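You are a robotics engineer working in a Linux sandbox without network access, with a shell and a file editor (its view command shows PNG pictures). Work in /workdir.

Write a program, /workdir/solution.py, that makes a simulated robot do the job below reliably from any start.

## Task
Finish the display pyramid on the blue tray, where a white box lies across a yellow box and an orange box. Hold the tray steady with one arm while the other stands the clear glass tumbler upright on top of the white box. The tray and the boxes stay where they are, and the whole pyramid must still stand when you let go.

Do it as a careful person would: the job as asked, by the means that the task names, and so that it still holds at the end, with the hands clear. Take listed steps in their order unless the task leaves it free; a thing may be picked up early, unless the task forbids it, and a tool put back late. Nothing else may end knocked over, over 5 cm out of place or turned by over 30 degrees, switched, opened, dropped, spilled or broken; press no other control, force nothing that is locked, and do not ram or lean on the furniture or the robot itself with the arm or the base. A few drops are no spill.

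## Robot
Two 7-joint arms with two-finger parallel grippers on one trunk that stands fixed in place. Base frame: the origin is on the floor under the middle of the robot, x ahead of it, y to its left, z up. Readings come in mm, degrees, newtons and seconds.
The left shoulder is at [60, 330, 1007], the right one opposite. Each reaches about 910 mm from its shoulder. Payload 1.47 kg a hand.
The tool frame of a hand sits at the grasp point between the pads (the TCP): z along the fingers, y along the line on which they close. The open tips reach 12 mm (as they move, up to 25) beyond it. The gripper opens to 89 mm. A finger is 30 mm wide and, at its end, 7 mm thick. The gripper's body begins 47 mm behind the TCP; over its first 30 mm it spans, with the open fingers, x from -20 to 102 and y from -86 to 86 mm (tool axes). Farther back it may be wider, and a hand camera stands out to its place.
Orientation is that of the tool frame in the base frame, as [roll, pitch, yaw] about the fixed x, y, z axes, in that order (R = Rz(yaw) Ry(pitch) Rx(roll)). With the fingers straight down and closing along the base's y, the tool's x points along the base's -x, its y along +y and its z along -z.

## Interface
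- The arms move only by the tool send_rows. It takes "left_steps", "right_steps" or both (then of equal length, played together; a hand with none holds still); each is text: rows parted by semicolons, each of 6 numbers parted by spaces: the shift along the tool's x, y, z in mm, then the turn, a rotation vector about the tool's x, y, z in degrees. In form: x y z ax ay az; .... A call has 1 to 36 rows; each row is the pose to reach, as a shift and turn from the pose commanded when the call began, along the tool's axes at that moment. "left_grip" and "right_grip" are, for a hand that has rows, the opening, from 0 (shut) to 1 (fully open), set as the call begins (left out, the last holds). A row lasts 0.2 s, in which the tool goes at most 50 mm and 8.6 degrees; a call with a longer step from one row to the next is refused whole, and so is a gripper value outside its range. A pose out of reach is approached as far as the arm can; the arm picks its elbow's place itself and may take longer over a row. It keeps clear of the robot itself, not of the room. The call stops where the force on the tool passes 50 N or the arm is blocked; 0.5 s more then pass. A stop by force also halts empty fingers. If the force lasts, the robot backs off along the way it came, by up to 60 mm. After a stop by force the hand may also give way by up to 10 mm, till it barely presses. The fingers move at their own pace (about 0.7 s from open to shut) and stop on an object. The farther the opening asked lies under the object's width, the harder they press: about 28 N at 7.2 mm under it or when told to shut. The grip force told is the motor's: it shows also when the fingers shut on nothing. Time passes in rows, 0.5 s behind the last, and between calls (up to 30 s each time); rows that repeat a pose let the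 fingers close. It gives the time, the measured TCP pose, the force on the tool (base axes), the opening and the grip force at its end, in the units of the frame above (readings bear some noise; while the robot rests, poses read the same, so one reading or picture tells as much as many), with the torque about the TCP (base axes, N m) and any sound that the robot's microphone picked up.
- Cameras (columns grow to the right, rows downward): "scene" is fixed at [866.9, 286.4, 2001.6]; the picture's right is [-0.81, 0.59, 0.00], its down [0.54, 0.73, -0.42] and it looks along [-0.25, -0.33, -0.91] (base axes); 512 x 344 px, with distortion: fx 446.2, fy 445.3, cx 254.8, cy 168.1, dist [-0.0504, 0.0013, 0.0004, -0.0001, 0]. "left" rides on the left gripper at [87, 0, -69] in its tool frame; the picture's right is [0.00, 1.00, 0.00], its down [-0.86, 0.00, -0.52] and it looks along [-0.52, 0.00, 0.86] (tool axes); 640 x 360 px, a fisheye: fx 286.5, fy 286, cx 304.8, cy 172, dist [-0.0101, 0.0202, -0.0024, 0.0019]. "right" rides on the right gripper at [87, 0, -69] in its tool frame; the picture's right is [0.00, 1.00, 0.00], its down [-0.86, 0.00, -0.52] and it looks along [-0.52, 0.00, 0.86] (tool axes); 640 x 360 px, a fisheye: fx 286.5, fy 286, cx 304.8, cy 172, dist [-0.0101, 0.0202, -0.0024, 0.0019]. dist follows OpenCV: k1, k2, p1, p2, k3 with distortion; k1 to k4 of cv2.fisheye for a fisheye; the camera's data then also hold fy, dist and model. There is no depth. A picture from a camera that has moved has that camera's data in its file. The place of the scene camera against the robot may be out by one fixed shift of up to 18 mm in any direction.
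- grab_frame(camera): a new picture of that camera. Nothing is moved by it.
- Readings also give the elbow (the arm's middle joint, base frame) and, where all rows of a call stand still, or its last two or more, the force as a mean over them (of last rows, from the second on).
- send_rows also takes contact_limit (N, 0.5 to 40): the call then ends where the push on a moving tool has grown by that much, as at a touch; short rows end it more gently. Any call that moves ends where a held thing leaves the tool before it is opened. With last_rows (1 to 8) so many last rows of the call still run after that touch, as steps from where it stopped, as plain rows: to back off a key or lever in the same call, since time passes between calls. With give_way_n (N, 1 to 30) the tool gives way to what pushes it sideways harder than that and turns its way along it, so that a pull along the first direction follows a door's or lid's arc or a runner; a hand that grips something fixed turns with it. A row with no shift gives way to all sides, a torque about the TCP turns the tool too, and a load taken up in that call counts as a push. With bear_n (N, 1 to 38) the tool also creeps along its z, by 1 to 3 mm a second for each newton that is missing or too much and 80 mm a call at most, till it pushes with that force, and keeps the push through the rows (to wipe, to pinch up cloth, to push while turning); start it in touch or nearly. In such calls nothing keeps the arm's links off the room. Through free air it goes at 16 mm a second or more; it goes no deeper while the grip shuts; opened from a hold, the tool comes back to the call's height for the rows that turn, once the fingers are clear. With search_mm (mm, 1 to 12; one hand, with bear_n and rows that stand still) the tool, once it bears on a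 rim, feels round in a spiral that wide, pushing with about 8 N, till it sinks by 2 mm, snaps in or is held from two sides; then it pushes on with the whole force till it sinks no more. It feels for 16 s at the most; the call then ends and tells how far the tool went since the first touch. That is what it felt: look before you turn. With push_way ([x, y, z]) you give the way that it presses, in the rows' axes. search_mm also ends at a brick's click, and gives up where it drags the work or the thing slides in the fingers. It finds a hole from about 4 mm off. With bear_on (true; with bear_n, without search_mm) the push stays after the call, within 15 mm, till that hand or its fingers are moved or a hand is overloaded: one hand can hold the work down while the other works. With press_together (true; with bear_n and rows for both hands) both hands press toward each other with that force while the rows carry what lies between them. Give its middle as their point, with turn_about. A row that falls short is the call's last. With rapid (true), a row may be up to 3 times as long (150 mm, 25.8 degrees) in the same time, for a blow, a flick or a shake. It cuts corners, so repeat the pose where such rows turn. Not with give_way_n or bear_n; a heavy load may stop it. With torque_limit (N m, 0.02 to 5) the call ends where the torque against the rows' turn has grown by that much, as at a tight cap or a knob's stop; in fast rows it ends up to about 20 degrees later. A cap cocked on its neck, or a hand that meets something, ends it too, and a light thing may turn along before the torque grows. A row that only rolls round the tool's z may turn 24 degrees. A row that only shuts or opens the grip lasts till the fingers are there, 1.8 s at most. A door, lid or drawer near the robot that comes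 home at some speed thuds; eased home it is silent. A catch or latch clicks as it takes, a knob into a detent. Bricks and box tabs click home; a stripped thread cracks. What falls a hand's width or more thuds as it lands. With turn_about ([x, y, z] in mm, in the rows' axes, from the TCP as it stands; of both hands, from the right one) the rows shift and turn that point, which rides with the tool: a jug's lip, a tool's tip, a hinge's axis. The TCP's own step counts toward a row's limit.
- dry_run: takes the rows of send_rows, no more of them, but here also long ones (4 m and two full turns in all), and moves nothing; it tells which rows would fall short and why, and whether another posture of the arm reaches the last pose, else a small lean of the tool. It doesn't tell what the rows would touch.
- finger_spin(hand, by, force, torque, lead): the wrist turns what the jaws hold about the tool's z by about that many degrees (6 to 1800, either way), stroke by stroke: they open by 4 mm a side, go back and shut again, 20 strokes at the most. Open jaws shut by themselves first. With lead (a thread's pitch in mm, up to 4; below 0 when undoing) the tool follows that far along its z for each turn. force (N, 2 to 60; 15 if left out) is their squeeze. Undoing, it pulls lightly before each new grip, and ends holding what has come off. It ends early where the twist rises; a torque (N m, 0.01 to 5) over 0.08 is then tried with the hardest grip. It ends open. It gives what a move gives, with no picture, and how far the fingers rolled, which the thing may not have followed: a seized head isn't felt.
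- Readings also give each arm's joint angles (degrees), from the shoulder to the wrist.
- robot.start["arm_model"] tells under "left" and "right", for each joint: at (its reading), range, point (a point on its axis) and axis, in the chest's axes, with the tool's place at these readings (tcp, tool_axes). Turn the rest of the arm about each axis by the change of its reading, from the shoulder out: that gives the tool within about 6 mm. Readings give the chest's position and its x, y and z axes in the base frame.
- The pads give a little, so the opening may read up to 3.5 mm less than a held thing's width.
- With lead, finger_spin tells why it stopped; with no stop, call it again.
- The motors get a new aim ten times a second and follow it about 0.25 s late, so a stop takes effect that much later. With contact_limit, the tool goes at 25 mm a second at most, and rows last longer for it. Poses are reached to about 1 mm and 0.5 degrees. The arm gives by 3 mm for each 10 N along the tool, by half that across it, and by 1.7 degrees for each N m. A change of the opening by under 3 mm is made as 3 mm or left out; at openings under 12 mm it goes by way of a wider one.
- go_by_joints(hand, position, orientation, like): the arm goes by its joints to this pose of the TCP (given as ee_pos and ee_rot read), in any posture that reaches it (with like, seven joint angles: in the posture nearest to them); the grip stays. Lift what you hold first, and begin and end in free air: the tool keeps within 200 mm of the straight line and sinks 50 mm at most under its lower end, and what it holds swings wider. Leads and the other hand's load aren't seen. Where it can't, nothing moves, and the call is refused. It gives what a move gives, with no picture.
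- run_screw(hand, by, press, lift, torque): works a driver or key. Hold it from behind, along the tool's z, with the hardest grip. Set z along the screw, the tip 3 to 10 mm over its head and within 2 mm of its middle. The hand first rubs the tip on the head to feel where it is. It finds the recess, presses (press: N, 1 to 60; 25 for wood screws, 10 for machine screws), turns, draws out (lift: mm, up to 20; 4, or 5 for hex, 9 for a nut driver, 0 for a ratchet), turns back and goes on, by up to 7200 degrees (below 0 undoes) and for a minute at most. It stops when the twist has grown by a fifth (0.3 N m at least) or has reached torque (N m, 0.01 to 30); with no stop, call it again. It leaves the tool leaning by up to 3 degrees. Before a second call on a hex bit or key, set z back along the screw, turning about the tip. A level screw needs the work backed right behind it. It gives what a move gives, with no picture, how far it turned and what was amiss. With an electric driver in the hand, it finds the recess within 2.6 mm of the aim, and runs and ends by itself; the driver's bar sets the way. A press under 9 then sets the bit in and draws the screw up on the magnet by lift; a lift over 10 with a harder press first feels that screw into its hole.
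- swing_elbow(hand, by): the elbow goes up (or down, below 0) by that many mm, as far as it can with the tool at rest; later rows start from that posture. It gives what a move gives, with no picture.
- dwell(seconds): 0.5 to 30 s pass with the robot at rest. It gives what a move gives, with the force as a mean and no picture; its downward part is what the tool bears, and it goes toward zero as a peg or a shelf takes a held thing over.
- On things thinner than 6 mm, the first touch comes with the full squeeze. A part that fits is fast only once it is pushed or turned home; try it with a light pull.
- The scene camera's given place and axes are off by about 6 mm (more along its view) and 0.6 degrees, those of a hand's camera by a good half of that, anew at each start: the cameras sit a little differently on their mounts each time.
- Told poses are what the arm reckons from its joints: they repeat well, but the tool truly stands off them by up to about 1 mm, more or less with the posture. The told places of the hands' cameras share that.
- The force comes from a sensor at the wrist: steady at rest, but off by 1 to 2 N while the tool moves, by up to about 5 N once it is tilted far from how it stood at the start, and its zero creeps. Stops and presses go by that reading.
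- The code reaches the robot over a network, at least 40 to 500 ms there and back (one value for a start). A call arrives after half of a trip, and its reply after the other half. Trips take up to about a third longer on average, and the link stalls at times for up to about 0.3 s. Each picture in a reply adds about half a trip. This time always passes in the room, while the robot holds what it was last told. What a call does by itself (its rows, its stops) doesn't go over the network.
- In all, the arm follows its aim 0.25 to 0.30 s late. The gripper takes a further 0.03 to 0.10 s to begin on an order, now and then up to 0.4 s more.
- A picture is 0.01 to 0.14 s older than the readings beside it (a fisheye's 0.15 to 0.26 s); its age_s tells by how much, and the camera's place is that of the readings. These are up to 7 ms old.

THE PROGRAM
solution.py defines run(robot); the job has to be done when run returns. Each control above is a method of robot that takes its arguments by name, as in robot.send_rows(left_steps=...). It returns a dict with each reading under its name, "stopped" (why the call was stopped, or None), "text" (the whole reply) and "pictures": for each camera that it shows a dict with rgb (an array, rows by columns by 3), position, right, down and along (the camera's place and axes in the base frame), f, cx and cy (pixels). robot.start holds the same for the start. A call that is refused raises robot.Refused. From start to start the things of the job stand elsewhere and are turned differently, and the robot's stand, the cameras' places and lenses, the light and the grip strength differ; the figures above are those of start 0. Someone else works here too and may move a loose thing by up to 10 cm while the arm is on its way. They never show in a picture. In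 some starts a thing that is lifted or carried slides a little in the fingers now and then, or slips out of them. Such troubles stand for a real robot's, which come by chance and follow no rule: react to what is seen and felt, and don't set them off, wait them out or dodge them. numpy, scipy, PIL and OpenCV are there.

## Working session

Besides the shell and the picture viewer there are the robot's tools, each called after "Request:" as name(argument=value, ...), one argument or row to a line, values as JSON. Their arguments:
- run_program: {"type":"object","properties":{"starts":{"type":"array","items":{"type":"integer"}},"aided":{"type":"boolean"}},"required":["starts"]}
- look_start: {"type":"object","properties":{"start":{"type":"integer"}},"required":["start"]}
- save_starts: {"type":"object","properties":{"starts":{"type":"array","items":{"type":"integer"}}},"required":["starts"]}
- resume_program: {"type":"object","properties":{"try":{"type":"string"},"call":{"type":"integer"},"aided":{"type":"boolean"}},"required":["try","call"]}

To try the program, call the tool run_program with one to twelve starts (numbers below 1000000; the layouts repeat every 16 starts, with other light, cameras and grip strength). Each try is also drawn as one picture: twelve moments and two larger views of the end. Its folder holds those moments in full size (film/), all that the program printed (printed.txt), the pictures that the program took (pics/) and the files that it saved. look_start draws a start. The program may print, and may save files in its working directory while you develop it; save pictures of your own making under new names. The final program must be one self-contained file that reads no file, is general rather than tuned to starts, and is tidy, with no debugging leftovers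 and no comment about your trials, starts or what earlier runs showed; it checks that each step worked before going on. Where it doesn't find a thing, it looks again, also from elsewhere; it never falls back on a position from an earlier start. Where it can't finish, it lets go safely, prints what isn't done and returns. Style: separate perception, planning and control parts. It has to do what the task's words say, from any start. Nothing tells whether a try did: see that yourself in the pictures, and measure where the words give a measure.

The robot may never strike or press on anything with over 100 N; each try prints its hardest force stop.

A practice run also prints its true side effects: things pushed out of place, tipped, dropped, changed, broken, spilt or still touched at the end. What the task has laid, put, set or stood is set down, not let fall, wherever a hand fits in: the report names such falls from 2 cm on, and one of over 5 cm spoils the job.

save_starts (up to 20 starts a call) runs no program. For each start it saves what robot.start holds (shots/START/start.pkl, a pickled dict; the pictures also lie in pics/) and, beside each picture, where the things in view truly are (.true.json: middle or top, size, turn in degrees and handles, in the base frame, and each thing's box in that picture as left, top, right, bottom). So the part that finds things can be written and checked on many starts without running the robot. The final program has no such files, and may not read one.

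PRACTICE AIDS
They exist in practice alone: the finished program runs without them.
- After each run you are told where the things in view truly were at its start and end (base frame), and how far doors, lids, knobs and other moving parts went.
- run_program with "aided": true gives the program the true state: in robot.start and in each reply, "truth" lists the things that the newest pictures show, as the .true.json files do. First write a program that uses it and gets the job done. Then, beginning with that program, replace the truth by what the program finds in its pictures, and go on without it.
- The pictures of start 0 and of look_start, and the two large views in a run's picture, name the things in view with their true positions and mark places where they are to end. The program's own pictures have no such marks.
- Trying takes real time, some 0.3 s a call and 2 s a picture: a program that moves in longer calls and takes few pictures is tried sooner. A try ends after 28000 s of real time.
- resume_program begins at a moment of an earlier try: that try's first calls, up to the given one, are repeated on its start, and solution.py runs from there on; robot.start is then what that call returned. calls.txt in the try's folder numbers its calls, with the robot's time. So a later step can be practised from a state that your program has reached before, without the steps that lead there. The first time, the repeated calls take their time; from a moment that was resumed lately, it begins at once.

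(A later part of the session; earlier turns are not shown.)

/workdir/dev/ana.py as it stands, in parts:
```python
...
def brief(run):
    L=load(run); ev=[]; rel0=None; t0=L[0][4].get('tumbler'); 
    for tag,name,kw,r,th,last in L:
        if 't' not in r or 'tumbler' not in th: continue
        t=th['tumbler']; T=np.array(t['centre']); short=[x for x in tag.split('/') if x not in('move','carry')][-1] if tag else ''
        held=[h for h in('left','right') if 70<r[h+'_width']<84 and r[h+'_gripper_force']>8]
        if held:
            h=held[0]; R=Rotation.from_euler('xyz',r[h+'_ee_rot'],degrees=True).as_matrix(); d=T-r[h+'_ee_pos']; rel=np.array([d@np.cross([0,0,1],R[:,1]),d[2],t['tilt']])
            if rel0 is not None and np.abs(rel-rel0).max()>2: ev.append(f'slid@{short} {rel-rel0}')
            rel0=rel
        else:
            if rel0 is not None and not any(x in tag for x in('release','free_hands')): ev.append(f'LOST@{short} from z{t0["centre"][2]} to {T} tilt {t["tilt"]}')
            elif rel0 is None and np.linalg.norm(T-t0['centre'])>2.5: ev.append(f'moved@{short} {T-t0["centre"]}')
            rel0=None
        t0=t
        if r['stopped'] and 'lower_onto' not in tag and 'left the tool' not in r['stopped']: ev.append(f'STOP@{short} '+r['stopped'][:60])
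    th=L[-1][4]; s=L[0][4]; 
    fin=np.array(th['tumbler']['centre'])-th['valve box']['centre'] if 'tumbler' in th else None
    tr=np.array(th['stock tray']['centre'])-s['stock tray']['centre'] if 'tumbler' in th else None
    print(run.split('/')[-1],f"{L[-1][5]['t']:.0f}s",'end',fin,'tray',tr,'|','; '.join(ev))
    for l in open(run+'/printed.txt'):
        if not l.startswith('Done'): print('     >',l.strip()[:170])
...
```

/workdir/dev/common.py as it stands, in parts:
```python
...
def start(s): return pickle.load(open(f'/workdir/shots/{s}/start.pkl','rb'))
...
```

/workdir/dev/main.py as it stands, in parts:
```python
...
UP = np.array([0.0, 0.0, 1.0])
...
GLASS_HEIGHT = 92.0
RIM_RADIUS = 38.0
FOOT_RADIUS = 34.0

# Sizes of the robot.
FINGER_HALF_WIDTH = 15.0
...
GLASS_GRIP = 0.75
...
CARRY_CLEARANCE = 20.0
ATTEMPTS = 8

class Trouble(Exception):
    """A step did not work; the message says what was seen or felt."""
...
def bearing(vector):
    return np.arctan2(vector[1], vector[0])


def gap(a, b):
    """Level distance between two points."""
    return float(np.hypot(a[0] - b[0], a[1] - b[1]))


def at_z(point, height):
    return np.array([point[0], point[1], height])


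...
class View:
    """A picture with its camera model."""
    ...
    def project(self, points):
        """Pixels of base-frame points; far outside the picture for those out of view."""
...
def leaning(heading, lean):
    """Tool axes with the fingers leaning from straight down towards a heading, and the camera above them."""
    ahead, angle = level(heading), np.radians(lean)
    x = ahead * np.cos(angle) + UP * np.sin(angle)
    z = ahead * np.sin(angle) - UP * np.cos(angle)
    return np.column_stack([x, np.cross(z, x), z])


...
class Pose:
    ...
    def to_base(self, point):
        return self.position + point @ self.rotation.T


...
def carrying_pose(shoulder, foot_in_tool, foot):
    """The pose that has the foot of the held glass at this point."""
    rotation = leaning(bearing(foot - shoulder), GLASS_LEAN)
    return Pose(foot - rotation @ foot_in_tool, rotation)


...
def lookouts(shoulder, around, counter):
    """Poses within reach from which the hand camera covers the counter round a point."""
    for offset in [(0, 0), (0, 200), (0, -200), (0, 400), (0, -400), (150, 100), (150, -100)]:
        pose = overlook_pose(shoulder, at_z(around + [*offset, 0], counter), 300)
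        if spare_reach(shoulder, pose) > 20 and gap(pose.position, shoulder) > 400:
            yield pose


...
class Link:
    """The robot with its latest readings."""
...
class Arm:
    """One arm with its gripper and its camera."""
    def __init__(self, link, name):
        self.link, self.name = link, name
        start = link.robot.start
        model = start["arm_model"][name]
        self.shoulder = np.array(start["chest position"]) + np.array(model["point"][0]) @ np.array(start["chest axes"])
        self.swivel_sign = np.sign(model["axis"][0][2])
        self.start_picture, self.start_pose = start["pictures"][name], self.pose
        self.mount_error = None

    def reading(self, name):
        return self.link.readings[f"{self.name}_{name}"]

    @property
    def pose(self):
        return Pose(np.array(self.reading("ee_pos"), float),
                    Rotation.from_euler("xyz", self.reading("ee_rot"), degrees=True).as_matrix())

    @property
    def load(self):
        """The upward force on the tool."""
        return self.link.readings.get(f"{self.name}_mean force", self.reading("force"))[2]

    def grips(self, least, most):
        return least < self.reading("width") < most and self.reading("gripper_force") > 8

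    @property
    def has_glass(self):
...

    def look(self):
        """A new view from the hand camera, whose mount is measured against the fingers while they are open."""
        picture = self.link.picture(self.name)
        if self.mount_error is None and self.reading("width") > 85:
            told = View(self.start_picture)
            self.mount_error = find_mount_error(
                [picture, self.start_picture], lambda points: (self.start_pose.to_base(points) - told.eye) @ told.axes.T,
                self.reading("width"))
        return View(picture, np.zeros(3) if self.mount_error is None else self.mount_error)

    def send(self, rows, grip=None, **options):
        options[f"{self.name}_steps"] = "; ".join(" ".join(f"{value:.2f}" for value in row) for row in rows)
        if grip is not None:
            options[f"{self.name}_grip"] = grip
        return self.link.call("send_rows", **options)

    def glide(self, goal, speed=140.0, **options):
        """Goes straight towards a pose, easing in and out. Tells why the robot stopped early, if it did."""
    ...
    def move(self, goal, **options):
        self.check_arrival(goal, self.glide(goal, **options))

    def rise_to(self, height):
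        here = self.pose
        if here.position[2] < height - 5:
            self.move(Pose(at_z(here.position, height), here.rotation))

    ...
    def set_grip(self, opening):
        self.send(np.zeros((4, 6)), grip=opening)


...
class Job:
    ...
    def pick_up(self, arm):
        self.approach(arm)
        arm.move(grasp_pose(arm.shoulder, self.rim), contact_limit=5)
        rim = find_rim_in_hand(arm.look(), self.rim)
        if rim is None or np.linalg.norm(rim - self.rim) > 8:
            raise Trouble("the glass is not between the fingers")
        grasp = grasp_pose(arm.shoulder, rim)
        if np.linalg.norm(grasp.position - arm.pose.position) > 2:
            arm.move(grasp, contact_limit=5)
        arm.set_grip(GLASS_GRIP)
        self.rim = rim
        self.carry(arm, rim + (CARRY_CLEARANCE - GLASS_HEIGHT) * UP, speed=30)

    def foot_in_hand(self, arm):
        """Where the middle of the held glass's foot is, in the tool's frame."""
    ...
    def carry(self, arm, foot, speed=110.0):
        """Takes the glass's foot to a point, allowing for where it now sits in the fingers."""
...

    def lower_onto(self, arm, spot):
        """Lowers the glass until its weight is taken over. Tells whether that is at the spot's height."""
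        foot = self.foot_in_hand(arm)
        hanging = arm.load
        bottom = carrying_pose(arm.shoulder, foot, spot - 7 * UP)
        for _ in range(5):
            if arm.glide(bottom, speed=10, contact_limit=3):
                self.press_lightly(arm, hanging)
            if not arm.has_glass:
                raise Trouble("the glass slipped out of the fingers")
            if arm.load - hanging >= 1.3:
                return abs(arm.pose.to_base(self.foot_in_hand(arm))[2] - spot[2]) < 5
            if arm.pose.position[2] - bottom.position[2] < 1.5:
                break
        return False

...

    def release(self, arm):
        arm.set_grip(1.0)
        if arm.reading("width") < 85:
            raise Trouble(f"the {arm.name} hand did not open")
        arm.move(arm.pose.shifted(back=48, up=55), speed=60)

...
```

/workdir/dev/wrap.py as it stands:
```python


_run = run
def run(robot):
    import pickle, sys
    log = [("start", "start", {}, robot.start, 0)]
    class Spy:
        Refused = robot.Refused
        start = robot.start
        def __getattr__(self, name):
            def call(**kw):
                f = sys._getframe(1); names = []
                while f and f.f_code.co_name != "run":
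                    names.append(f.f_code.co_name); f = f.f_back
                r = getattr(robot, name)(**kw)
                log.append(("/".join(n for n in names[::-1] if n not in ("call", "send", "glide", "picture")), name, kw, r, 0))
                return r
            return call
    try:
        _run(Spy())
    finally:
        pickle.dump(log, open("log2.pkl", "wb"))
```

View /workdir/dev/lying22.png

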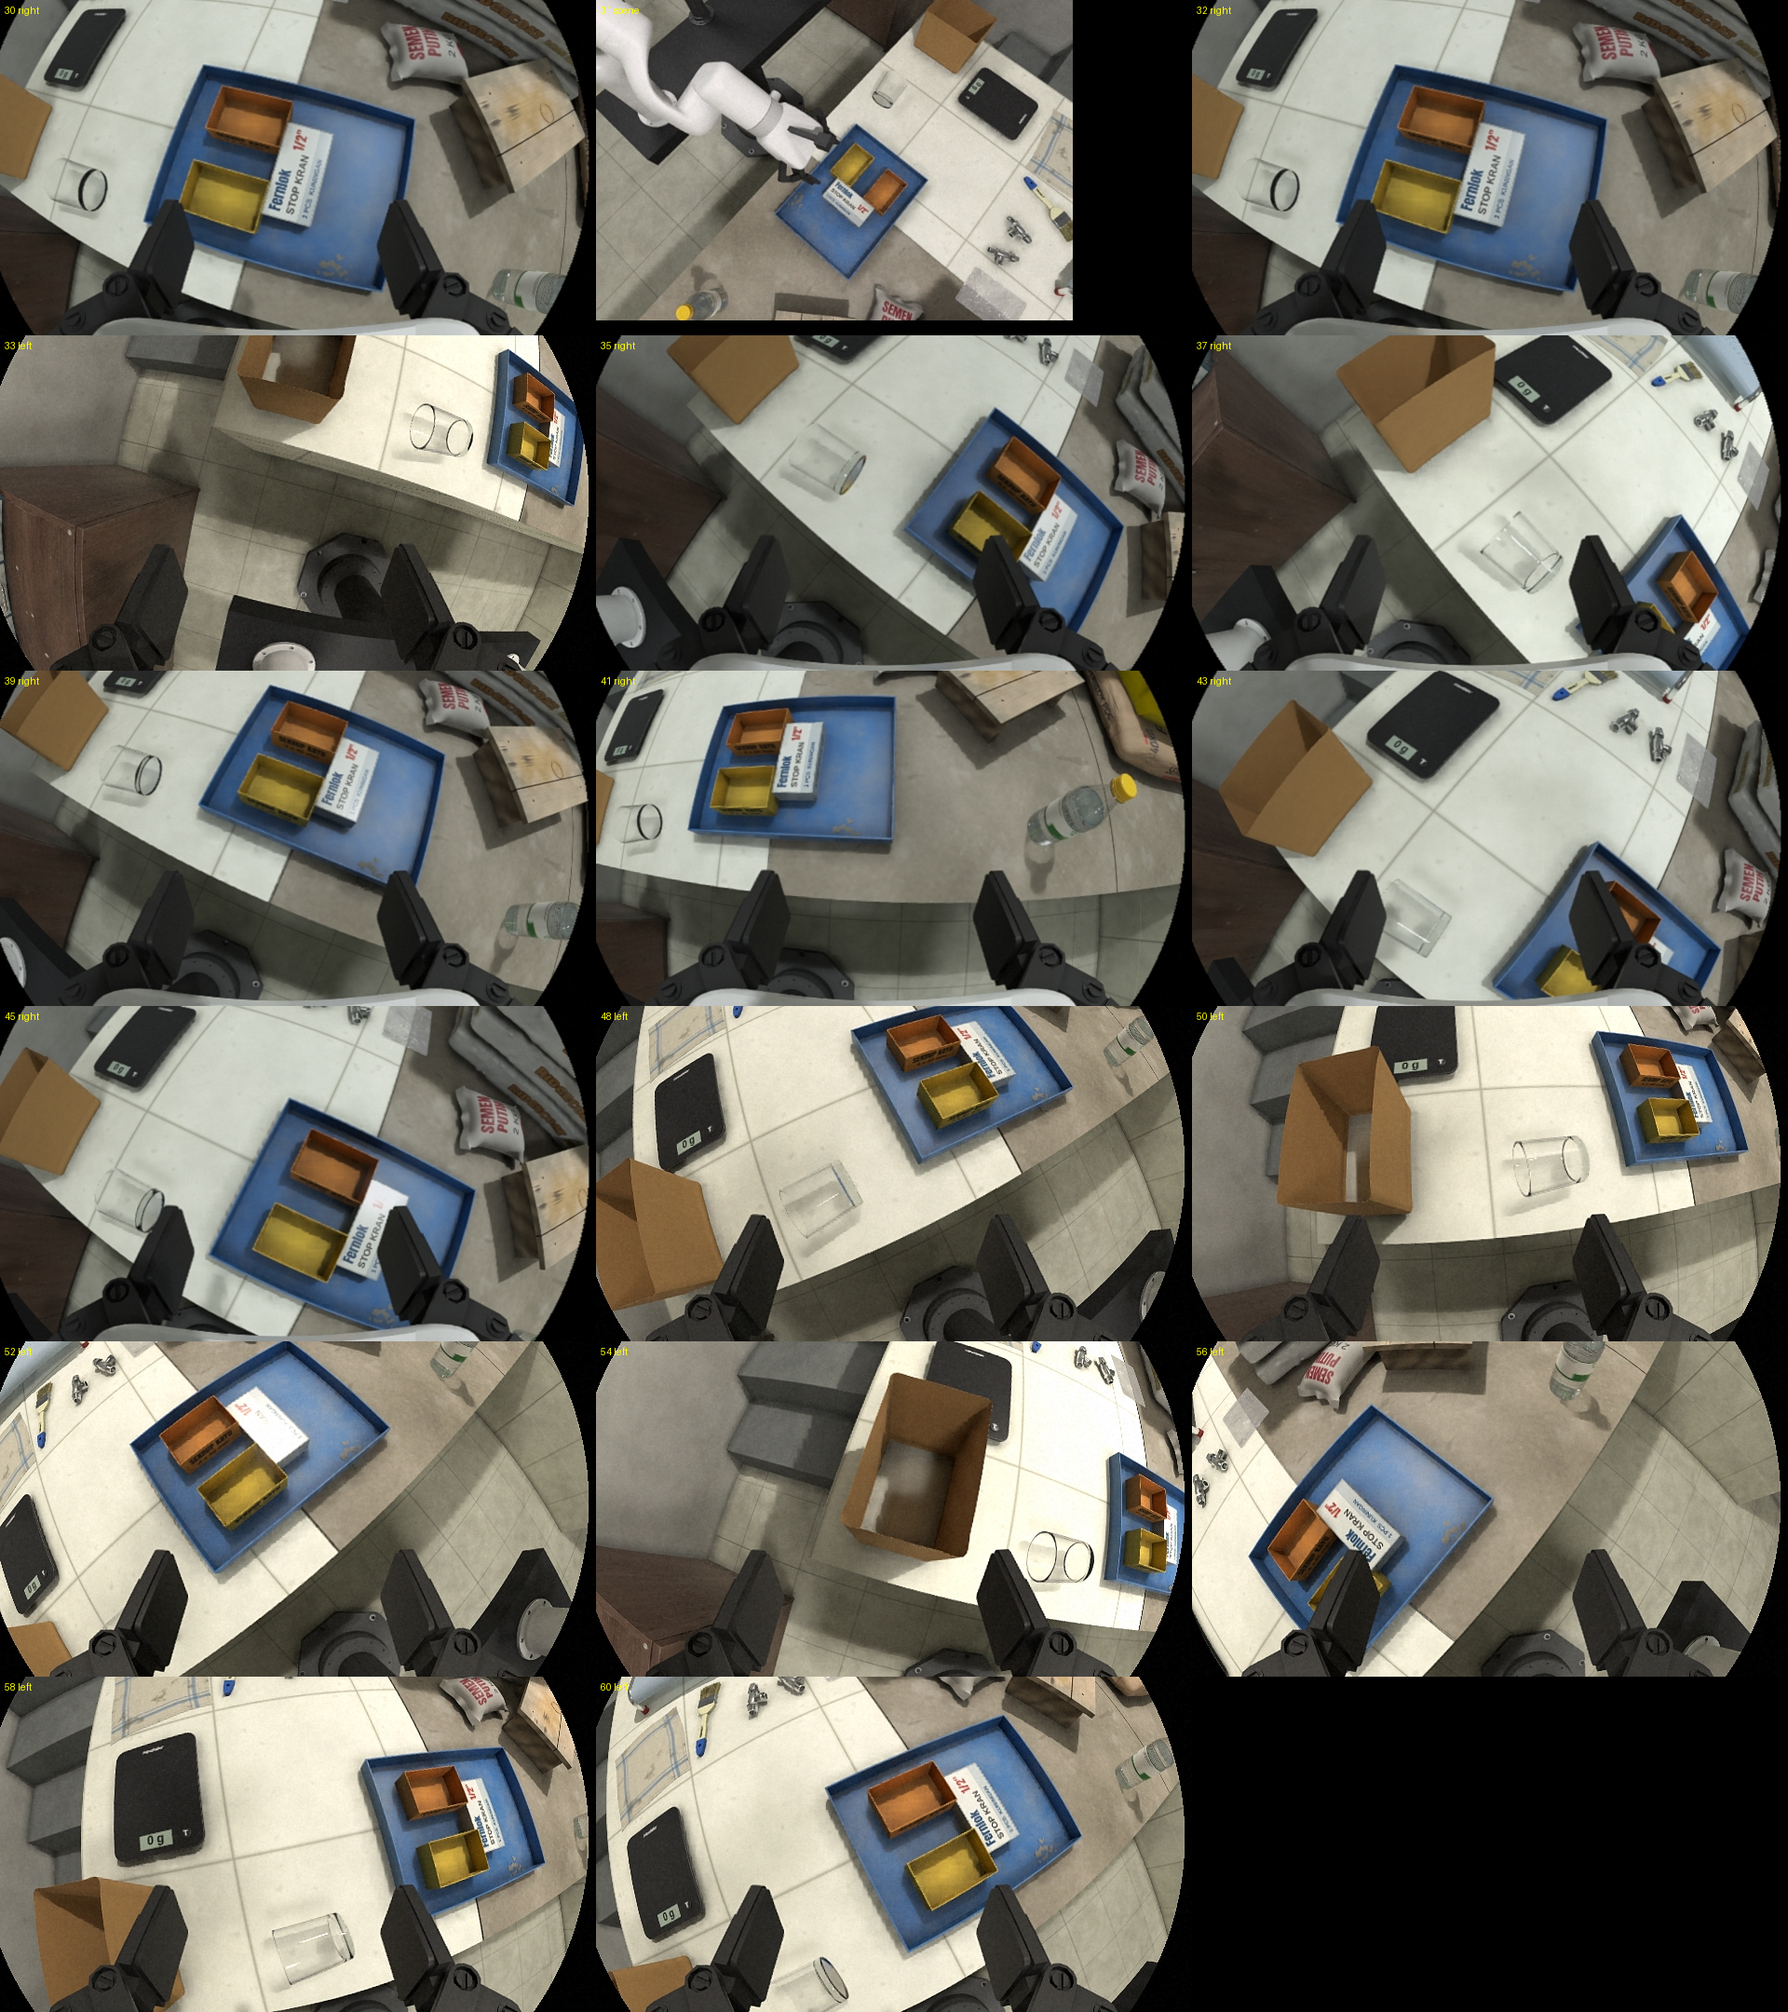

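```bash
cd /workdir && python3 - <<'EOF'
s=open('dev/main.py').read()
s=s.replace('''FOOT_RADIUS = 34.0
''','''FOOT_RADIUS = 34.0
GLASS_WEIGHT = 2.7
''')
s=s.replace('''        self.mount_error = None

    def reading''','''        self.mount_error = None
        self.empty_load = 0.0

    def reading''')
s=s.replace('''        arm.set_grip(GLASS_GRIP)
        self.rim = rim
''','''        arm.empty_load = arm.load
        arm.set_grip(GLASS_GRIP)
        self.rim = rim
''')
a=s.index('    def lower_onto'); b=s.index('    def release')
s=s[:a]+'''    def lower_onto(self, arm, spot):
        """Lowers the glass until its weight is taken over. Tells whether that is at the spot's height."""
        bottom = carrying_pose(arm.shoulder, self.foot_in_hand(arm), spot - 7 * UP)
        arm.set_down(bottom)
        if not arm.has_glass:
            raise Trouble("the glass slipped out of the fingers")
        return arm.is_relieved and abs(arm.pose.to_base(self.foot_in_hand(arm))[2] - spot[2]) < 5

'''+s[b:]
s=s.replace('''    def look(self):
        """A new view from the hand''','''    @property
    def is_relieved(self):
        """Whether something else bears most of the held glass's weight."""
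        return self.load > self.empty_load - GLASS_WEIGHT / 2

    def look(self):
        """A new view from the hand''')
s=s.replace('''    def rise_to(self, height):''','''    def set_down(self, bottom):
        """Sinks towards a pose until the held glass is borne: to the first touch, then in small steps."""
        steps = 0
        for _ in range(12):
            if self.is_relieved or not self.has_glass or self.pose.position[2] < bottom.position[2] + 1.5:
                return
            if steps:
                self.send(np.tile(np.r_[-0.5 * UP @ self.pose.rotation, 0, 0, 0], (3, 1)))
                steps -= 1
            elif self.glide(bottom, speed=10, contact_limit=3):
                steps = 4

    def rise_to(self, height):''')
s=s.replace('ATTEMPTS = 8','ATTEMPTS = 8')
open('dev/main.py','w').write(s)
EOF
sed 's/^ATTEMPTS = 8/ATTEMPTS = 2/' dev/main.py | cat - dev/wrap.py > solution.py && python3 -c "import solution"; sed -i "s/'lower_onto' not in tag/'lower_onto' not in tag and 'set_down' not in tag/" dev/ana.py
```

```text
(no output)
```

Request:
run_program(
  starts=[22,12,8,22,12,8,22,12,8],
  aided=true,
)

```text
start 22: the program ran to its end; ended at 80 s after 46 calls; force stops 0; side effects: none; picture: runs/008_start22/film.png
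truly, at the start (base frame, mm): stock tray middle [700.0, -150.0, 737.0], turned -90.0 degrees; tumbler middle [616.0, 142.0, 766.0], turned 47.0 degrees; valve box middle [700.0, -170.0, 741.0], turned 0.0 degrees; valve box lid middle [700.0, -173.0, 758.0], turned to -0.0 degrees (shut 0.0, open 170.0); lid middle [600.0, -600.0, 930.0], turned -90.0 degrees; box of 30 mm screws middle [640.0, -80.0, 745.0], turned -90.0 degrees; water bottle middle [600.0, -600.0, 826.0], turned -90.0 degrees; box of 40 mm screws middle [760.0, -80.0, 745.0], turned -90.0 degrees; paper bag middle [610.0, 450.0, 796.0]
truly, at the end (base frame, mm): stock tray middle [700.0, -150.0, 737.0], turned -90.0 degrees; tumbler middle [596.0, 218.0, 766.0], turned 46.0 degrees; valve box middle [700.0, -170.0, 741.0], turned 0.0 degrees; valve box lid middle [700.0, -173.0, 758.0], turned to -0.0 degrees (shut 0.0, open 170.0); box of 30 mm screws middle [640.0, -80.0, 745.0], turned -90.0 degrees; box of 40 mm screws middle [760.0, -80.0, 745.0], turned -90.0 degrees; paper bag middle [610.0, 450.0, 796.0]; lid middle [600.0, -600.0, 930.0], turned -90.0 degrees
truly, parts that move: valve box lid turns from 0 (shut) to 170 (open) degrees: -0 at the start, -0 to -0 on the way, -0 at the end; kitchen scale tare button slides from 0 (shut) to 2 (open) mm: -0 at the start, -0 to -0 on the way, -0 at the end
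Starting over: the glass has slid 23 mm down in the fingers
Starting over: the glass has slid 22 mm down in the fingers
Not done: the glass is not known to stand on the white box (no success in 2 attempts).

start 12: the program ran to its end; ended at 76 s after 48 calls; force stops 0; side effects: none; picture: runs/008_start12/film.png
truly, at the start (base frame, mm): stock tray middle [750.0, -100.0, 737.0], turned -90.0 degrees; tumbler middle [570.0, 345.0, 766.0], turned -108.0 degrees; valve box middle [750.0, -120.0, 741.0], turned 0.0 degrees; box of 30 mm screws middle [690.0, -30.0, 745.0], turned -90.0 degrees; valve box lid middle [750.0, -123.0, 758.0], turned to -0.0 degrees (shut 0.0, open 170.0); paper bag middle [660.0, 500.0, 796.0]
truly, at the end (base frame, mm): stock tray middle [750.0, -100.0, 737.0], turned -90.0 degrees; tumbler middle [750.0, -120.0, 805.0], turned -144.0 degrees; valve box middle [750.0, -120.0, 741.0], turned 0.0 degrees; valve box lid middle [750.0, -123.0, 758.0], turned to -0.0 degrees (shut 0.0, open 170.0); box of 30 mm screws middle [690.0, -30.0, 745.0], turned -90.0 degrees; box of 40 mm screws middle [810.0, -30.0, 745.0], turned -90.0 degrees; paper bag middle [660.0, 500.0, 796.0]; lid middle [650.0, -550.0, 930.0], turned -90.0 degrees
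truly, parts that move: valve box lid turns from 0 (shut) to 170 (open) degrees: -0 at the start, -0 to -0 on the way, -0 at the end; kitchen scale tare button slides from 0 (shut) to 2 (open) mm: -0 at the start, -0 to -0 on the way, -0 at the end
Done: the glass stands upright on the white box, and both hands are clear.

start 8: the program ran to its end; ended at 116 s after 68 calls; force stops 0; side effects: none; picture: runs/008_start8/film.png
truly, at the start (base frame, mm): stock tray middle [800.0, -150.0, 737.0], turned -90.0 degrees; tumbler middle [657.0, 164.0, 766.0], turned -92.0 degrees; valve box middle [800.0, -170.0, 741.0], turned 0.0 degrees; box of 30 mm screws middle [740.0, -80.0, 745.0], turned -90.0 degrees
truly, at the end (base frame, mm): stock tray middle [800.0, -150.0, 737.0], turned -90.0 degrees; tumbler middle [795.0, -170.0, 805.0], turned -117.0 degrees; valve box middle [800.0, -170.0, 741.0], turned 0.0 degrees; valve box lid middle [800.0, -173.0, 758.0], turned to -0.0 degrees (shut 0.0, open 170.0); box of 30 mm screws middle [740.0, -80.0, 745.0], turned -90.0 degrees; box of 40 mm screws middle [860.0, -80.0, 745.0], turned -90.0 degrees; lid middle [700.0, -600.0, 930.0], turned -90.0 degrees; paper bag middle [710.0, 450.0, 796.0]
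truly, parts that move: valve box lid turns from 0 (shut) to 170 (open) degrees: -0 at the start, -0 to -0 on the way, -0 at the end; kitchen scale tare button slides from 0 (shut) to 2 (open) mm: -0 at the start, -0 to -0 on the way, -0 at the end
Starting over: stopped in row 5 (right hand): the held thing left the tool; the commanded pose is now the measured one
Done: the glass stands upright on the white box, and both hands are clear.
```

```bash
cd /workdir && python3 dev/ana.py 008; python3 dev/ana.py f runs/008_start22 12 60; python3 dev/ana.py f runs/008_start8 10 30
```

```text
008_start8 116s end [-5.  0. 64.] tray [0. 0. 0.] | LOST@carry_over_box from z787.0 to [683.  80. 767.] tilt 1; slid@carry_over_box [-0.4 -1.5  3. ]
     > Starting over: stopped in row 5 (right hand): the held thing left the tool; the commanded pose is now the measured one
008_start12 76s end [ 0.  0. 64.] tray [0. 0. 0.] | 
008_start22 80s end [-104.  388.   25.] tray [0. 0. 0.] | moved@approach [-20.  77.   0.]; slid@pick_up [ -0.1 -22.1   0. ]; slid@pick_up [ -1.4 -19.    1. ]
     > Starting over: the glass has slid 23 mm down in the fingers
     > Starting over: the glass has slid 22 mm down in the fingers
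     > Not done: the glass is not known to stand on the white box (no success in 2 attempts).
12 23.2 pick_up/approach/move r [561.1, 183.0, 846.7] Fz -0.34 w 88.8 T [596.0, 219.0, 766.0] 0  
14 27.9 pick_up/move r [594.8, 218.7, 791.9] Fz -0.28 w 88.8 T [596.0, 219.0, 766.0] 0  
16 30.6 pick_up/set_grip r [594.7, 218.7, 792.1] Fz 0.08 w 77.1 T [596.0, 219.0, 766.0] 0  
18 33.4 pick_up/carry/move r [595.8, 218.8, 814.2] Fz -0.22 w 78.0 T [597.0, 219.0, 766.0] 0  
23 38.3 free_hands/set_grip r [595.0, 218.2, 811.9] Fz 0.05 w 88.8 T [597.0, 219.0, 766.0] 0  
24 40.7 free_hands r [574.1, 197.3, 871.7] Fz -0.15 w 88.8 T [597.0, 219.0, 766.0] 0  
25 42.5 free_hands/rise_to/move r [574.0, 196.8, 949.9] Fz -0.12 w 88.8 T [597.0, 219.0, 766.0] 0  
26 46.5 free_hands/move r [617.3, -173.2, 1005.0] Fz -0.18 w 88.8 T [597.0, 219.0, 766.0] 0  
27 48.1 survey_tray/move r [616.6, -173.6, 1004.7] Fz -0.1 w 88.8 T [597.0, 219.0, 766.0] 0  
30 53.2 pick_up/approach/move r [550.1, 174.5, 930.3] Fz -0.19 w 88.8 T [597.0, 219.0, 766.0] 0  
32 55.9 pick_up/approach/move r [562.2, 183.1, 845.7] Fz -0.1 w 88.8 T [597.0, 219.0, 766.0] 0  
34 60.6 pick_up/move r [595.2, 219.0, 792.3] Fz -0.2 w 88.8 T [597.0, 219.0, 766.0] 0  
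36 63.1 pick_up/set_grip r [595.4, 218.7, 792.5] Fz 0.05 w 77.6 T [597.0, 220.0, 766.0] 0  
38 66.1 pick_up/carry/move r [594.7, 219.4, 812.5] Fz -0.38 w 77.6 T [596.0, 219.0, 767.0] 1  
43 71.2 free_hands/set_grip r [594.8, 219.2, 811.7] Fz -0.15 w 88.8 T [596.0, 218.0, 766.0] 0  
44 73.6 free_hands r [574.2, 197.7, 872.0] Fz -0.38 w 88.8 T [596.0, 218.0, 766.0] 0  
45 75.5 free_hands/rise_to/move r [574.0, 197.6, 949.2] Fz -0.29 w 88.8 T [596.0, 218.0, 766.0] 0  
46 79.5 free_hands/move r [616.2, -173.0, 1005.0] Fz -0.23 w 88.8 T [596.0, 218.0, 766.0] 0  
11 23.2 pick_up/move r [654.6, 162.7, 790.7] Fz -0.22 w 88.7 T [657.0, 164.0, 766.0] 0  
13 25.8 pick_up/set_grip r [654.4, 162.8, 790.9] Fz -0.07 w 77.5 T [657.0, 164.0, 766.0] 0  
15 28.6 pick_up/carry/move r [654.9, 163.2, 809.8] Fz -2.96 w 77.5 T [658.0, 164.0, 785.0] 0  
18 32.2 carry_over_box/carry/move r [686.1, 89.3, 812.0] Fz -2.88 w 77.5 T [689.0, 90.0, 787.0] 0  
21 35.2 carry_over_box/carry/move r [686.3, 89.7, 859.1] Fz -0.5 w 66.9 T [683.0, 80.0, 767.0] 1 (right hand): the held thing left the tool; the comma 
22 37.5 free_hands/set_grip r [686.3, 89.8, 859.0] Fz -0.61 w 88.7 T [683.0, 81.0, 766.0] 0  
23 39.9 free_hands r [661.4, 73.1, 919.1] Fz -0.71 w 88.7 T [683.0, 81.0, 766.0] 0  
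24 41.5 free_hands/rise_to/move r [661.2, 72.8, 947.9] Fz -0.38 w 88.7 T [683.0, 81.0, 766.0] 0  
25 44.8 free_hands/move r [714.2, -170.1, 1003.9] Fz -0.24 w 88.7 T [683.0, 81.0, 766.0] 0  
26 46.4 survey_tray/move r [713.7, -170.9, 1002.7] Fz -0.36 w 88.7 T [683.0, 81.0, 766.0] 0  
29 50.6 pick_up/approach/move r [621.9, 45.5, 929.6] Fz -0.35 w 88.7 T [683.0, 81.0, 766.0] 0  
```

```bash
cd /workdir && cat > dev/sabotage.py <<'EOF'


_pick = Job.pick_up
def _sabotage(self, arm):
    """dev only: lays the glass on its side near the tray"""
    Job.pick_up = _pick
    arm = self.holder
    rng = np.random.default_rng(int(abs(self.link.robot.start["right_ee_pos"][0] * 10 + self.link.robot.start["left_ee_pos"][1] * 1000)))
    _pick(self, arm)
    heading = rng.uniform(-np.pi, np.pi)
    spot = np.array([self.tray.centre[0] - rng.uniform(50, 130), self.tray.centre[1] + rng.uniform(270, 340), self.counter])
    while gap(spot, arm.shoulder) > 670: spot[1] += 5; spot[0] -= 2
    self.carry(arm, spot + 45 * UP)
    h0 = bearing(spot - arm.shoulder)
    p = at_z(spot, self.counter + 110)
    arm.move(Pose(p, leaning(h0, 0)))
    d = (heading - h0 + np.pi) % (2 * np.pi) - np.pi
    for k in (0.5, 1): arm.move(Pose(p, leaning(h0 + k * d, 0)))
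    arm.glide(Pose(at_z(p, self.counter + 60), leaning(heading, -14)), contact_limit=4)
    arm.set_grip(1.0)
    arm.rise_to(self.counter + 260)
    for k in (0.5, 0): arm.move(Pose(arm.pose.position, leaning(h0 + k * d, 0)))
    print("sabotage heading", round(np.degrees(heading)), spot.round())
    self.rim = spot + GLASS_HEIGHT * UP + [*rng.uniform(-50, 50, 2), 0]
    raise Trouble("sabotage")
Job.pick_up = _sabotage
EOF
python3 - <<'EOF'
s=open('/workdir/dev/main.py').read()
s=s.replace("(150, 100), (150, -100)]","(-170, 0), (150, 100), (150, -100)]").replace("gap(pose.position, shoulder) > 400","gap(pose.position, shoulder) > 330")
open('/workdir/dev/main.py','w').write(s)
EOF
sed 's/^ATTEMPTS = 8/ATTEMPTS = 2/' dev/main.py | cat - dev/sabotage.py dev/wrap.py > solution.py && python3 -c "import solution"
```

```text
(no output)
```

Request:
run_program(
  starts=[0,1,2,6,7,10,14,15],
  aided=true,
)

```text
start 0: the program ran to its end; ended at 135 s after 76 calls; force stops 0; side effects: none; picture: runs/009_start0/film.png
truly, at the start (base frame, mm): stock tray middle [750.0, -200.0, 737.0], turned -90.0 degrees; tumbler middle [614.0, 130.0, 766.0], turned 81.0 degrees; valve box middle [750.0, -220.0, 741.0], turned 0.0 degrees; lid middle [650.0, -650.0, 930.0], turned -90.0 degrees; valve box lid middle [750.0, -223.0, 758.0], turned to -0.0 degrees (shut 0.0, open 170.0); box of 30 mm screws middle [690.0, -130.0, 745.0], turned -90.0 degrees; paper bag middle [660.0, 400.0, 796.0]; water bottle middle [650.0, -650.0, 826.0], turned -90.0 degrees
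truly, at the end (base frame, mm): stock tray middle [750.0, -201.0, 737.0], turned -90.0 degrees; tumbler middle [752.0, -220.0, 805.0], turned -113.0 degrees; valve box middle [750.0, -220.0, 741.0], turned 0.0 degrees; valve box lid middle [750.0, -223.0, 758.0], turned to -0.0 degrees (shut 0.0, open 170.0); box of 30 mm screws middle [690.0, -130.0, 745.0], turned -90.0 degrees; box of 40 mm screws middle [810.0, -130.0, 745.0], turned -90.0 degrees; paper bag middle [660.0, 400.0, 796.0]; lid middle [650.0, -650.0, 930.0], turned -90.0 degrees
truly, parts that move: valve box lid turns from 0 (shut) to 170 (open) degrees: -0 at the start, -0 to -0 on the way, -0 at the end; kitchen scale tare button slides from 0 (shut) to 2 (open) mm: -0 at the start, -0 to -0 on the way, -0 at the end
sabotage heading -162 [646.  98. 721.]
Starting over: sabotage
Done: the glass stands upright on the white box, and both hands are clear.

start 1: the program ran to its end; ended at 124 s after 65 calls; force stops 0; side effects: tumbler tipped; picture: runs/009_start1/film.png
truly, at the start (base frame, mm): stock tray middle [750.0, -150.0, 737.0], turned -90.0 degrees; tumbler middle [612.0, 134.0, 766.0], turned 129.0 degrees; valve box middle [750.0, -170.0, 741.0], turned 0.0 degrees; box of 30 mm screws middle [690.0, -80.0, 745.0], turned -90.0 degrees; paper bag middle [660.0, 450.0, 796.0]
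truly, at the end (base frame, mm): stock tray middle [750.0, -150.0, 737.0], turned -90.0 degrees; tumbler middle [688.0, 152.0, 758.0], turned 150.0 degrees; valve box middle [750.0, -170.0, 741.0], turned 0.0 degrees; valve box lid middle [750.0, -173.0, 758.0], turned to -0.0 degrees (shut 0.0, open 170.0); box of 30 mm screws middle [690.0, -80.0, 745.0], turned -90.0 degrees; box of 40 mm screws middle [810.0, -80.0, 745.0], turned -90.0 degrees; paper bag middle [660.0, 450.0, 796.0]; lid middle [650.0, -600.0, 930.0], turned -90.0 degrees
truly, parts that move: valve box lid turns from 0 (shut) to 170 (open) degrees: -0 at the start, -0 to -0 on the way, -0 at the end; kitchen scale tare button slides from 0 (shut) to 2 (open) mm: -0 at the start, -0 to -0 on the way, -0 at the end
sabotage heading 55 [671. 120. 719.]
Starting over: sabotage
Starting over: no upright glass was found
Not done: the glass is not known to stand on the white box (no success in 2 attempts).

start 2: the program ran to its end; ended at 120 s after 61 calls; force stops 0; side effects: tumbler tipped; picture: runs/009_start2/film.png
truly, at the start (base frame, mm): stock tray middle [750.0, -150.0, 737.0], turned -90.0 degrees; tumbler middle [696.0, 193.0, 766.0], turned -64.0 degrees; valve box middle [750.0, -170.0, 741.0], turned 0.0 degrees; paper bag middle [660.0, 450.0, 796.0]; box of 30 mm screws middle [690.0, -80.0, 745.0], turned -90.0 degrees; kitchen scale tare button middle [824.0, 335.0, 739.0], slid to -0.0 (shut 0.0, open 2.0); valve box lid middle [750.0, -173.0, 758.0], turned to -0.0 degrees (shut 0.0, open 170.0); box of 40 mm screws middle [810.0, -80.0, 745.0], turned -90.0 degrees
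truly, at the end (base frame, mm): stock tray middle [750.0, -150.0, 737.0], turned -90.0 degrees; tumbler middle [703.0, 135.0, 758.0], turned -48.0 degrees; valve box middle [750.0, -170.0, 741.0], turned 0.0 degrees; valve box lid middle [750.0, -173.0, 758.0], turned to -0.0 degrees (shut 0.0, open 170.0); box of 30 mm screws middle [690.0, -80.0, 745.0], turned -90.0 degrees; box of 40 mm screws middle [810.0, -80.0, 745.0], turned -90.0 degrees; paper bag middle [660.0, 450.0, 796.0]
truly, parts that move: kitchen scale tare button slides from 0 (shut) to 2 (open) mm: -0 at the start, -0 to -0 on the way, -0 at the end; valve box lid turns from 0 (shut) to 170 (open) degrees: -0 at the start, -0 to -0 on the way, -0 at the end
Starting over: the left hand stayed 18 mm short of its goal
Starting over: no upright glass was found
Not done: the glass is not known to stand on the white box (no success in 2 attempts).

start 6: the program ran to its end; ended at 121 s after 66 calls; force stops 0; side effects: tumbler tipped; picture: runs/009_start6/film.png
truly, at the start (base frame, mm): stock tray middle [700.0, -150.0, 737.0], turned -90.0 degrees; tumbler middle [616.0, 142.0, 766.0], turned 47.0 degrees; valve box middle [700.0, -170.0, 741.0], turned 0.0 degrees; box of 30 mm screws middle [640.0, -80.0, 745.0], turned -90.0 degrees; valve box lid middle [700.0, -173.0, 758.0], turned to -0.0 degrees (shut 0.0, open 170.0); lid middle [600.0, -600.0, 930.0], turned -90.0 degrees; paper bag middle [610.0, 450.0, 796.0]; water bottle middle [600.0, -600.0, 826.0], turned -90.0 degrees; box of 40 mm screws middle [760.0, -80.0, 745.0], turned -90.0 degrees
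truly, at the end (base frame, mm): stock tray middle [700.0, -150.0, 737.0], turned -90.0 degrees; tumbler middle [596.0, 175.0, 758.0], turned 117.0 degrees; valve box middle [700.0, -170.0, 741.0], turned 0.0 degrees; valve box lid middle [700.0, -173.0, 758.0], turned to -0.0 degrees (shut 0.0, open 170.0); box of 30 mm screws middle [640.0, -80.0, 745.0], turned -90.0 degrees; box of 40 mm screws middle [760.0, -80.0, 745.0], turned -90.0 degrees; paper bag middle [610.0, 450.0, 796.0]
truly, parts that move: valve box lid turns from 0 (shut) to 170 (open) degrees: -0 at the start, -0 to -0 on the way, -0 at the end; kitchen scale tare button slides from 0 (shut) to 2 (open) mm: -0 at the start, -0 to -0 on the way, -0 at the end
sabotage heading 31 [577. 151. 720.]
Starting over: sabotage
Starting over: no upright glass was found
Not done: the glass is not known to stand on the white box (no success in 2 attempts).

start 7: the program ran to its end; ended at 125 s after 63 calls; force stops 0; side effects: tumbler tipped; picture: runs/009_start7/film.png
truly, at the start (base frame, mm): stock tray middle [700.0, -150.0, 737.0], turned -90.0 degrees; tumbler middle [579.0, 156.0, 766.0], turned 175.0 degrees; valve box middle [700.0, -170.0, 741.0], turned 0.0 degrees; lid middle [600.0, -600.0, 930.0], turned -90.0 degrees; valve box lid middle [700.0, -173.0, 758.0], turned to -0.0 degrees (shut 0.0, open 170.0); water bottle middle [600.0, -600.0, 826.0], turned -90.0 degrees; box of 30 mm screws middle [640.0, -80.0, 745.0], turned -90.0 degrees; box of 40 mm screws middle [760.0, -80.0, 745.0], turned -90.0 degrees; paper bag middle [610.0, 450.0, 796.0]
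truly, at the end (base frame, mm): stock tray middle [700.0, -150.0, 737.0], turned -90.0 degrees; tumbler middle [663.0, 130.0, 758.0], turned -84.0 degrees; valve box middle [700.0, -170.0, 741.0], turned 0.0 degrees; valve box lid middle [700.0, -173.0, 758.0], turned to -0.0 degrees (shut 0.0, open 170.0); box of 30 mm screws middle [640.0, -80.0, 745.0], turned -90.0 degrees; box of 40 mm screws middle [760.0, -80.0, 745.0], turned -90.0 degrees; paper bag middle [610.0, 450.0, 796.0]; lid middle [600.0, -600.0, 930.0], turned -90.0 degrees
truly, parts that move: valve box lid turns from 0 (shut) to 170 (open) degrees: -0 at the start, -0 to -0 on the way, -0 at the end; kitchen scale tare button slides from 0 (shut) to 2 (open) mm: -0 at the start, -0 to -0 on the way, -0 at the end
sabotage heading 17 [630. 121. 721.]
Starting over: sabotage
Starting over: no upright glass was found
Not done: the glass is not known to stand on the white box (no success in 2 attempts).

start 10: the program ran to its end; ended at 150 s after 65 calls; force stops 0; side effects: tumbler tipped; picture: runs/009_start10/film.png
truly, at the start (base frame, mm): stock tray middle [700.0, -150.0, 737.0], turned -90.0 degrees; tumbler middle [563.0, 297.0, 766.0], turned 81.0 degrees; valve box middle [700.0, -170.0, 741.0], turned 0.0 degrees; box of 30 mm screws middle [640.0, -80.0, 745.0], turned -90.0 degrees; paper bag middle [610.0, 450.0, 796.0]; valve box lid middle [700.0, -173.0, 758.0], turned to -0.0 degrees (shut 0.0, open 170.0); lid middle [600.0, -600.0, 930.0], turned -90.0 degrees
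truly, at the end (base frame, mm): stock tray middle [700.0, -150.0, 737.0], turned -90.0 degrees; tumbler middle [613.0, 106.0, 758.0], turned -56.0 degrees; valve box middle [700.0, -170.0, 741.0], turned 0.0 degrees; valve box lid middle [700.0, -173.0, 758.0], turned to -0.0 degrees (shut 0.0, open 170.0); box of 30 mm screws middle [640.0, -80.0, 745.0], turned -90.0 degrees; box of 40 mm screws middle [760.0, -80.0, 745.0], turned -90.0 degrees; paper bag middle [610.0, 450.0, 796.0]
truly, parts that move: valve box lid turns from 0 (shut) to 170 (open) degrees: -0 at the start, -0 to -0 on the way, -0 at the end; kitchen scale tare button slides from 0 (shut) to 2 (open) mm: -0 at the start, -0 to -0 on the way, -0 at the end
sabotage heading -149 [636. 128. 720.]
Starting over: sabotage
Starting over: no upright glass was found
Not done: the glass is not known to stand on the white box (no success in 2 attempts).

start 14: the program ran to its end; ended at 130 s after 60 calls; force stops 0; side effects: tumbler tipped; picture: runs/009_start14/film.png
truly, at the start (base frame, mm): stock tray middle [700.0, -100.0, 737.0], turned -90.0 degrees; tumbler middle [636.0, 234.0, 766.0], turned 21.0 degrees; valve box middle [700.0, -120.0, 741.0], turned 0.0 degrees; box of 30 mm screws middle [640.0, -30.0, 745.0], turned -90.0 degrees; lid middle [600.0, -550.0, 930.0], turned -90.0 degrees; valve box lid middle [700.0, -123.0, 758.0], turned to -0.0 degrees (shut 0.0, open 170.0)
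truly, at the end (base frame, mm): stock tray middle [700.0, -100.0, 737.0], turned -90.0 degrees; tumbler middle [612.0, 226.0, 758.0], turned 150.0 degrees; valve box middle [700.0, -120.0, 741.0], turned 0.0 degrees; valve box lid middle [700.0, -123.0, 758.0], turned to -0.0 degrees (shut 0.0, open 170.0); box of 30 mm screws middle [640.0, -30.0, 745.0], turned -90.0 degrees; box of 40 mm screws middle [760.0, -30.0, 745.0], turned -90.0 degrees; paper bag middle [610.0, 500.0, 796.0]; lid middle [600.0, -550.0, 930.0], turned -90.0 degrees
truly, parts that move: valve box lid turns from 0 (shut) to 170 (open) degrees: -0 at the start, -0 to -0 on the way, -0 at the end; kitchen scale tare button slides from 0 (shut) to 2 (open) mm: -0 at the start, -0 to -0 on the way, -0 at the end
sabotage heading 66 [591. 197. 720.]
Starting over: sabotage
Starting over: no upright glass was found
Not done: the glass is not known to stand on the white box (no success in 2 attempts).

start 15: the program ran to its end; ended at 123 s after 61 calls; force stops 0; side effects: tumbler tipped; picture: runs/009_start15/film.png
truly, at the start (base frame, mm): stock tray middle [800.0, -150.0, 737.0], turned -90.0 degrees; tumbler middle [634.0, 263.0, 766.0], turned 20.0 degrees; valve box middle [800.0, -170.0, 741.0], turned 0.0 degrees
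truly, at the end (base frame, mm): stock tray middle [800.0, -150.0, 737.0], turned -90.0 degrees; tumbler middle [736.0, 176.0, 758.0], turned 173.0 degrees; valve box middle [800.0, -170.0, 741.0], turned 0.0 degrees; valve box lid middle [800.0, -173.0, 758.0], turned to -0.0 degrees (shut 0.0, open 170.0); box of 30 mm screws middle [740.0, -80.0, 745.0], turned -90.0 degrees; box of 40 mm screws middle [860.0, -80.0, 745.0], turned -90.0 degrees; paper bag middle [710.0, 450.0, 796.0]; lid middle [700.0, -600.0, 930.0], turned -90.0 degrees
truly, parts that move: valve box lid turns from 0 (shut) to 170 (open) degrees: -0 at the start, -0 to -0 on the way, -0 at the end; kitchen scale tare button slides from 0 (shut) to 2 (open) mm: -0 at the start, -0 to -0 on the way, -0 at the end
sabotage heading 92 [708. 163. 719.]
Starting over: sabotage
Starting over: no upright glass was found
Not done: the glass is not known to stand on the white box (no success in 2 attempts).
```

```bash
cd /workdir && cat > dev/lyingdata.py <<'EOF'
import sys; sys.path.insert(0,'/workdir/dev')
from ana import *
import main as M
from PIL import Image, ImageDraw
def get(run):
    L=load(run)
    class R: start=L[0][3]
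    link=M.Link(R)
    arms={n:M.Arm(link,n) for n in('left','right')}
    out=[]
    for i,(tag,name,kw,r,th,last) in enumerate(L):
        if name=='grab_frame':
            c=kw['camera']; pic=r['pictures'][c]; link.readings=last
            if c=='scene': v=M.View(pic)
            else:
                link.picture=lambda n,pic=pic:pic
                v=arms[c].look()
            if th['tumbler'].get('tilt',0)>80: out.append((i,tag,c,v,th['tumbler']))
    return out,th
if __name__=='__main__':
    rows=[]
    for run in sorted(glob.glob('/workdir/runs/009_*')):
        V,th=get(run)
        if not V: continue
        ims=[]
        for i,tag,c,v,t in V[:16]:
            p=v.project(np.array(t['centre'])); im=Image.fromarray(v.rgb.astype(np.uint8)).crop((p[0]-60,p[1]-60,p[0]+60,p[1]+60)); ImageDraw.Draw(im).text((2,2),f'{run[-2:]} {i}{c[0]}',fill=(255,0,0)); ims.append(im)
        print(run,[t['centre'] for *_,t in V][::5],len(V))
        rows.append(ims)
    W=Image.new('RGB',(120*16,120*len(rows)))
    for j,ims in enumerate(rows):
        for k,im in enumerate(ims): W.paste(im,(120*k,120*j))
    W.save('/workdir/dev/lying.png')
EOF
python3 dev/lyingdata.py
```

```text
/workdir/runs/009_start1 [[688.0, 152.0, 758.0], [688.0, 152.0, 758.0], [688.0, 152.0, 758.0], [688.0, 152.0, 758.0]] 19
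/workdir/runs/009_start10 [[613.0, 106.0, 758.0], [613.0, 106.0, 758.0], [613.0, 106.0, 758.0], [613.0, 106.0, 758.0]] 19
/workdir/runs/009_start14 [[612.0, 226.0, 758.0], [612.0, 226.0, 758.0], [612.0, 226.0, 758.0], [612.0, 226.0, 758.0]] 17
/workdir/runs/009_start15 [[736.0, 176.0, 758.0], [736.0, 176.0, 758.0], [736.0, 176.0, 758.0], [736.0, 176.0, 758.0]] 17
/workdir/runs/009_start2 [[703.0, 135.0, 758.0], [703.0, 135.0, 758.0], [703.0, 135.0, 758.0], [703.0, 135.0, 758.0]] 18
/workdir/runs/009_start6 [[596.0, 175.0, 758.0], [596.0, 175.0, 758.0], [596.0, 175.0, 758.0], [596.0, 175.0, 758.0]] 18
/workdir/runs/009_start7 [[663.0, 130.0, 758.0], [663.0, 130.0, 758.0], [663.0, 130.0, 758.0], [663.0, 130.0, 758.0]] 18
```

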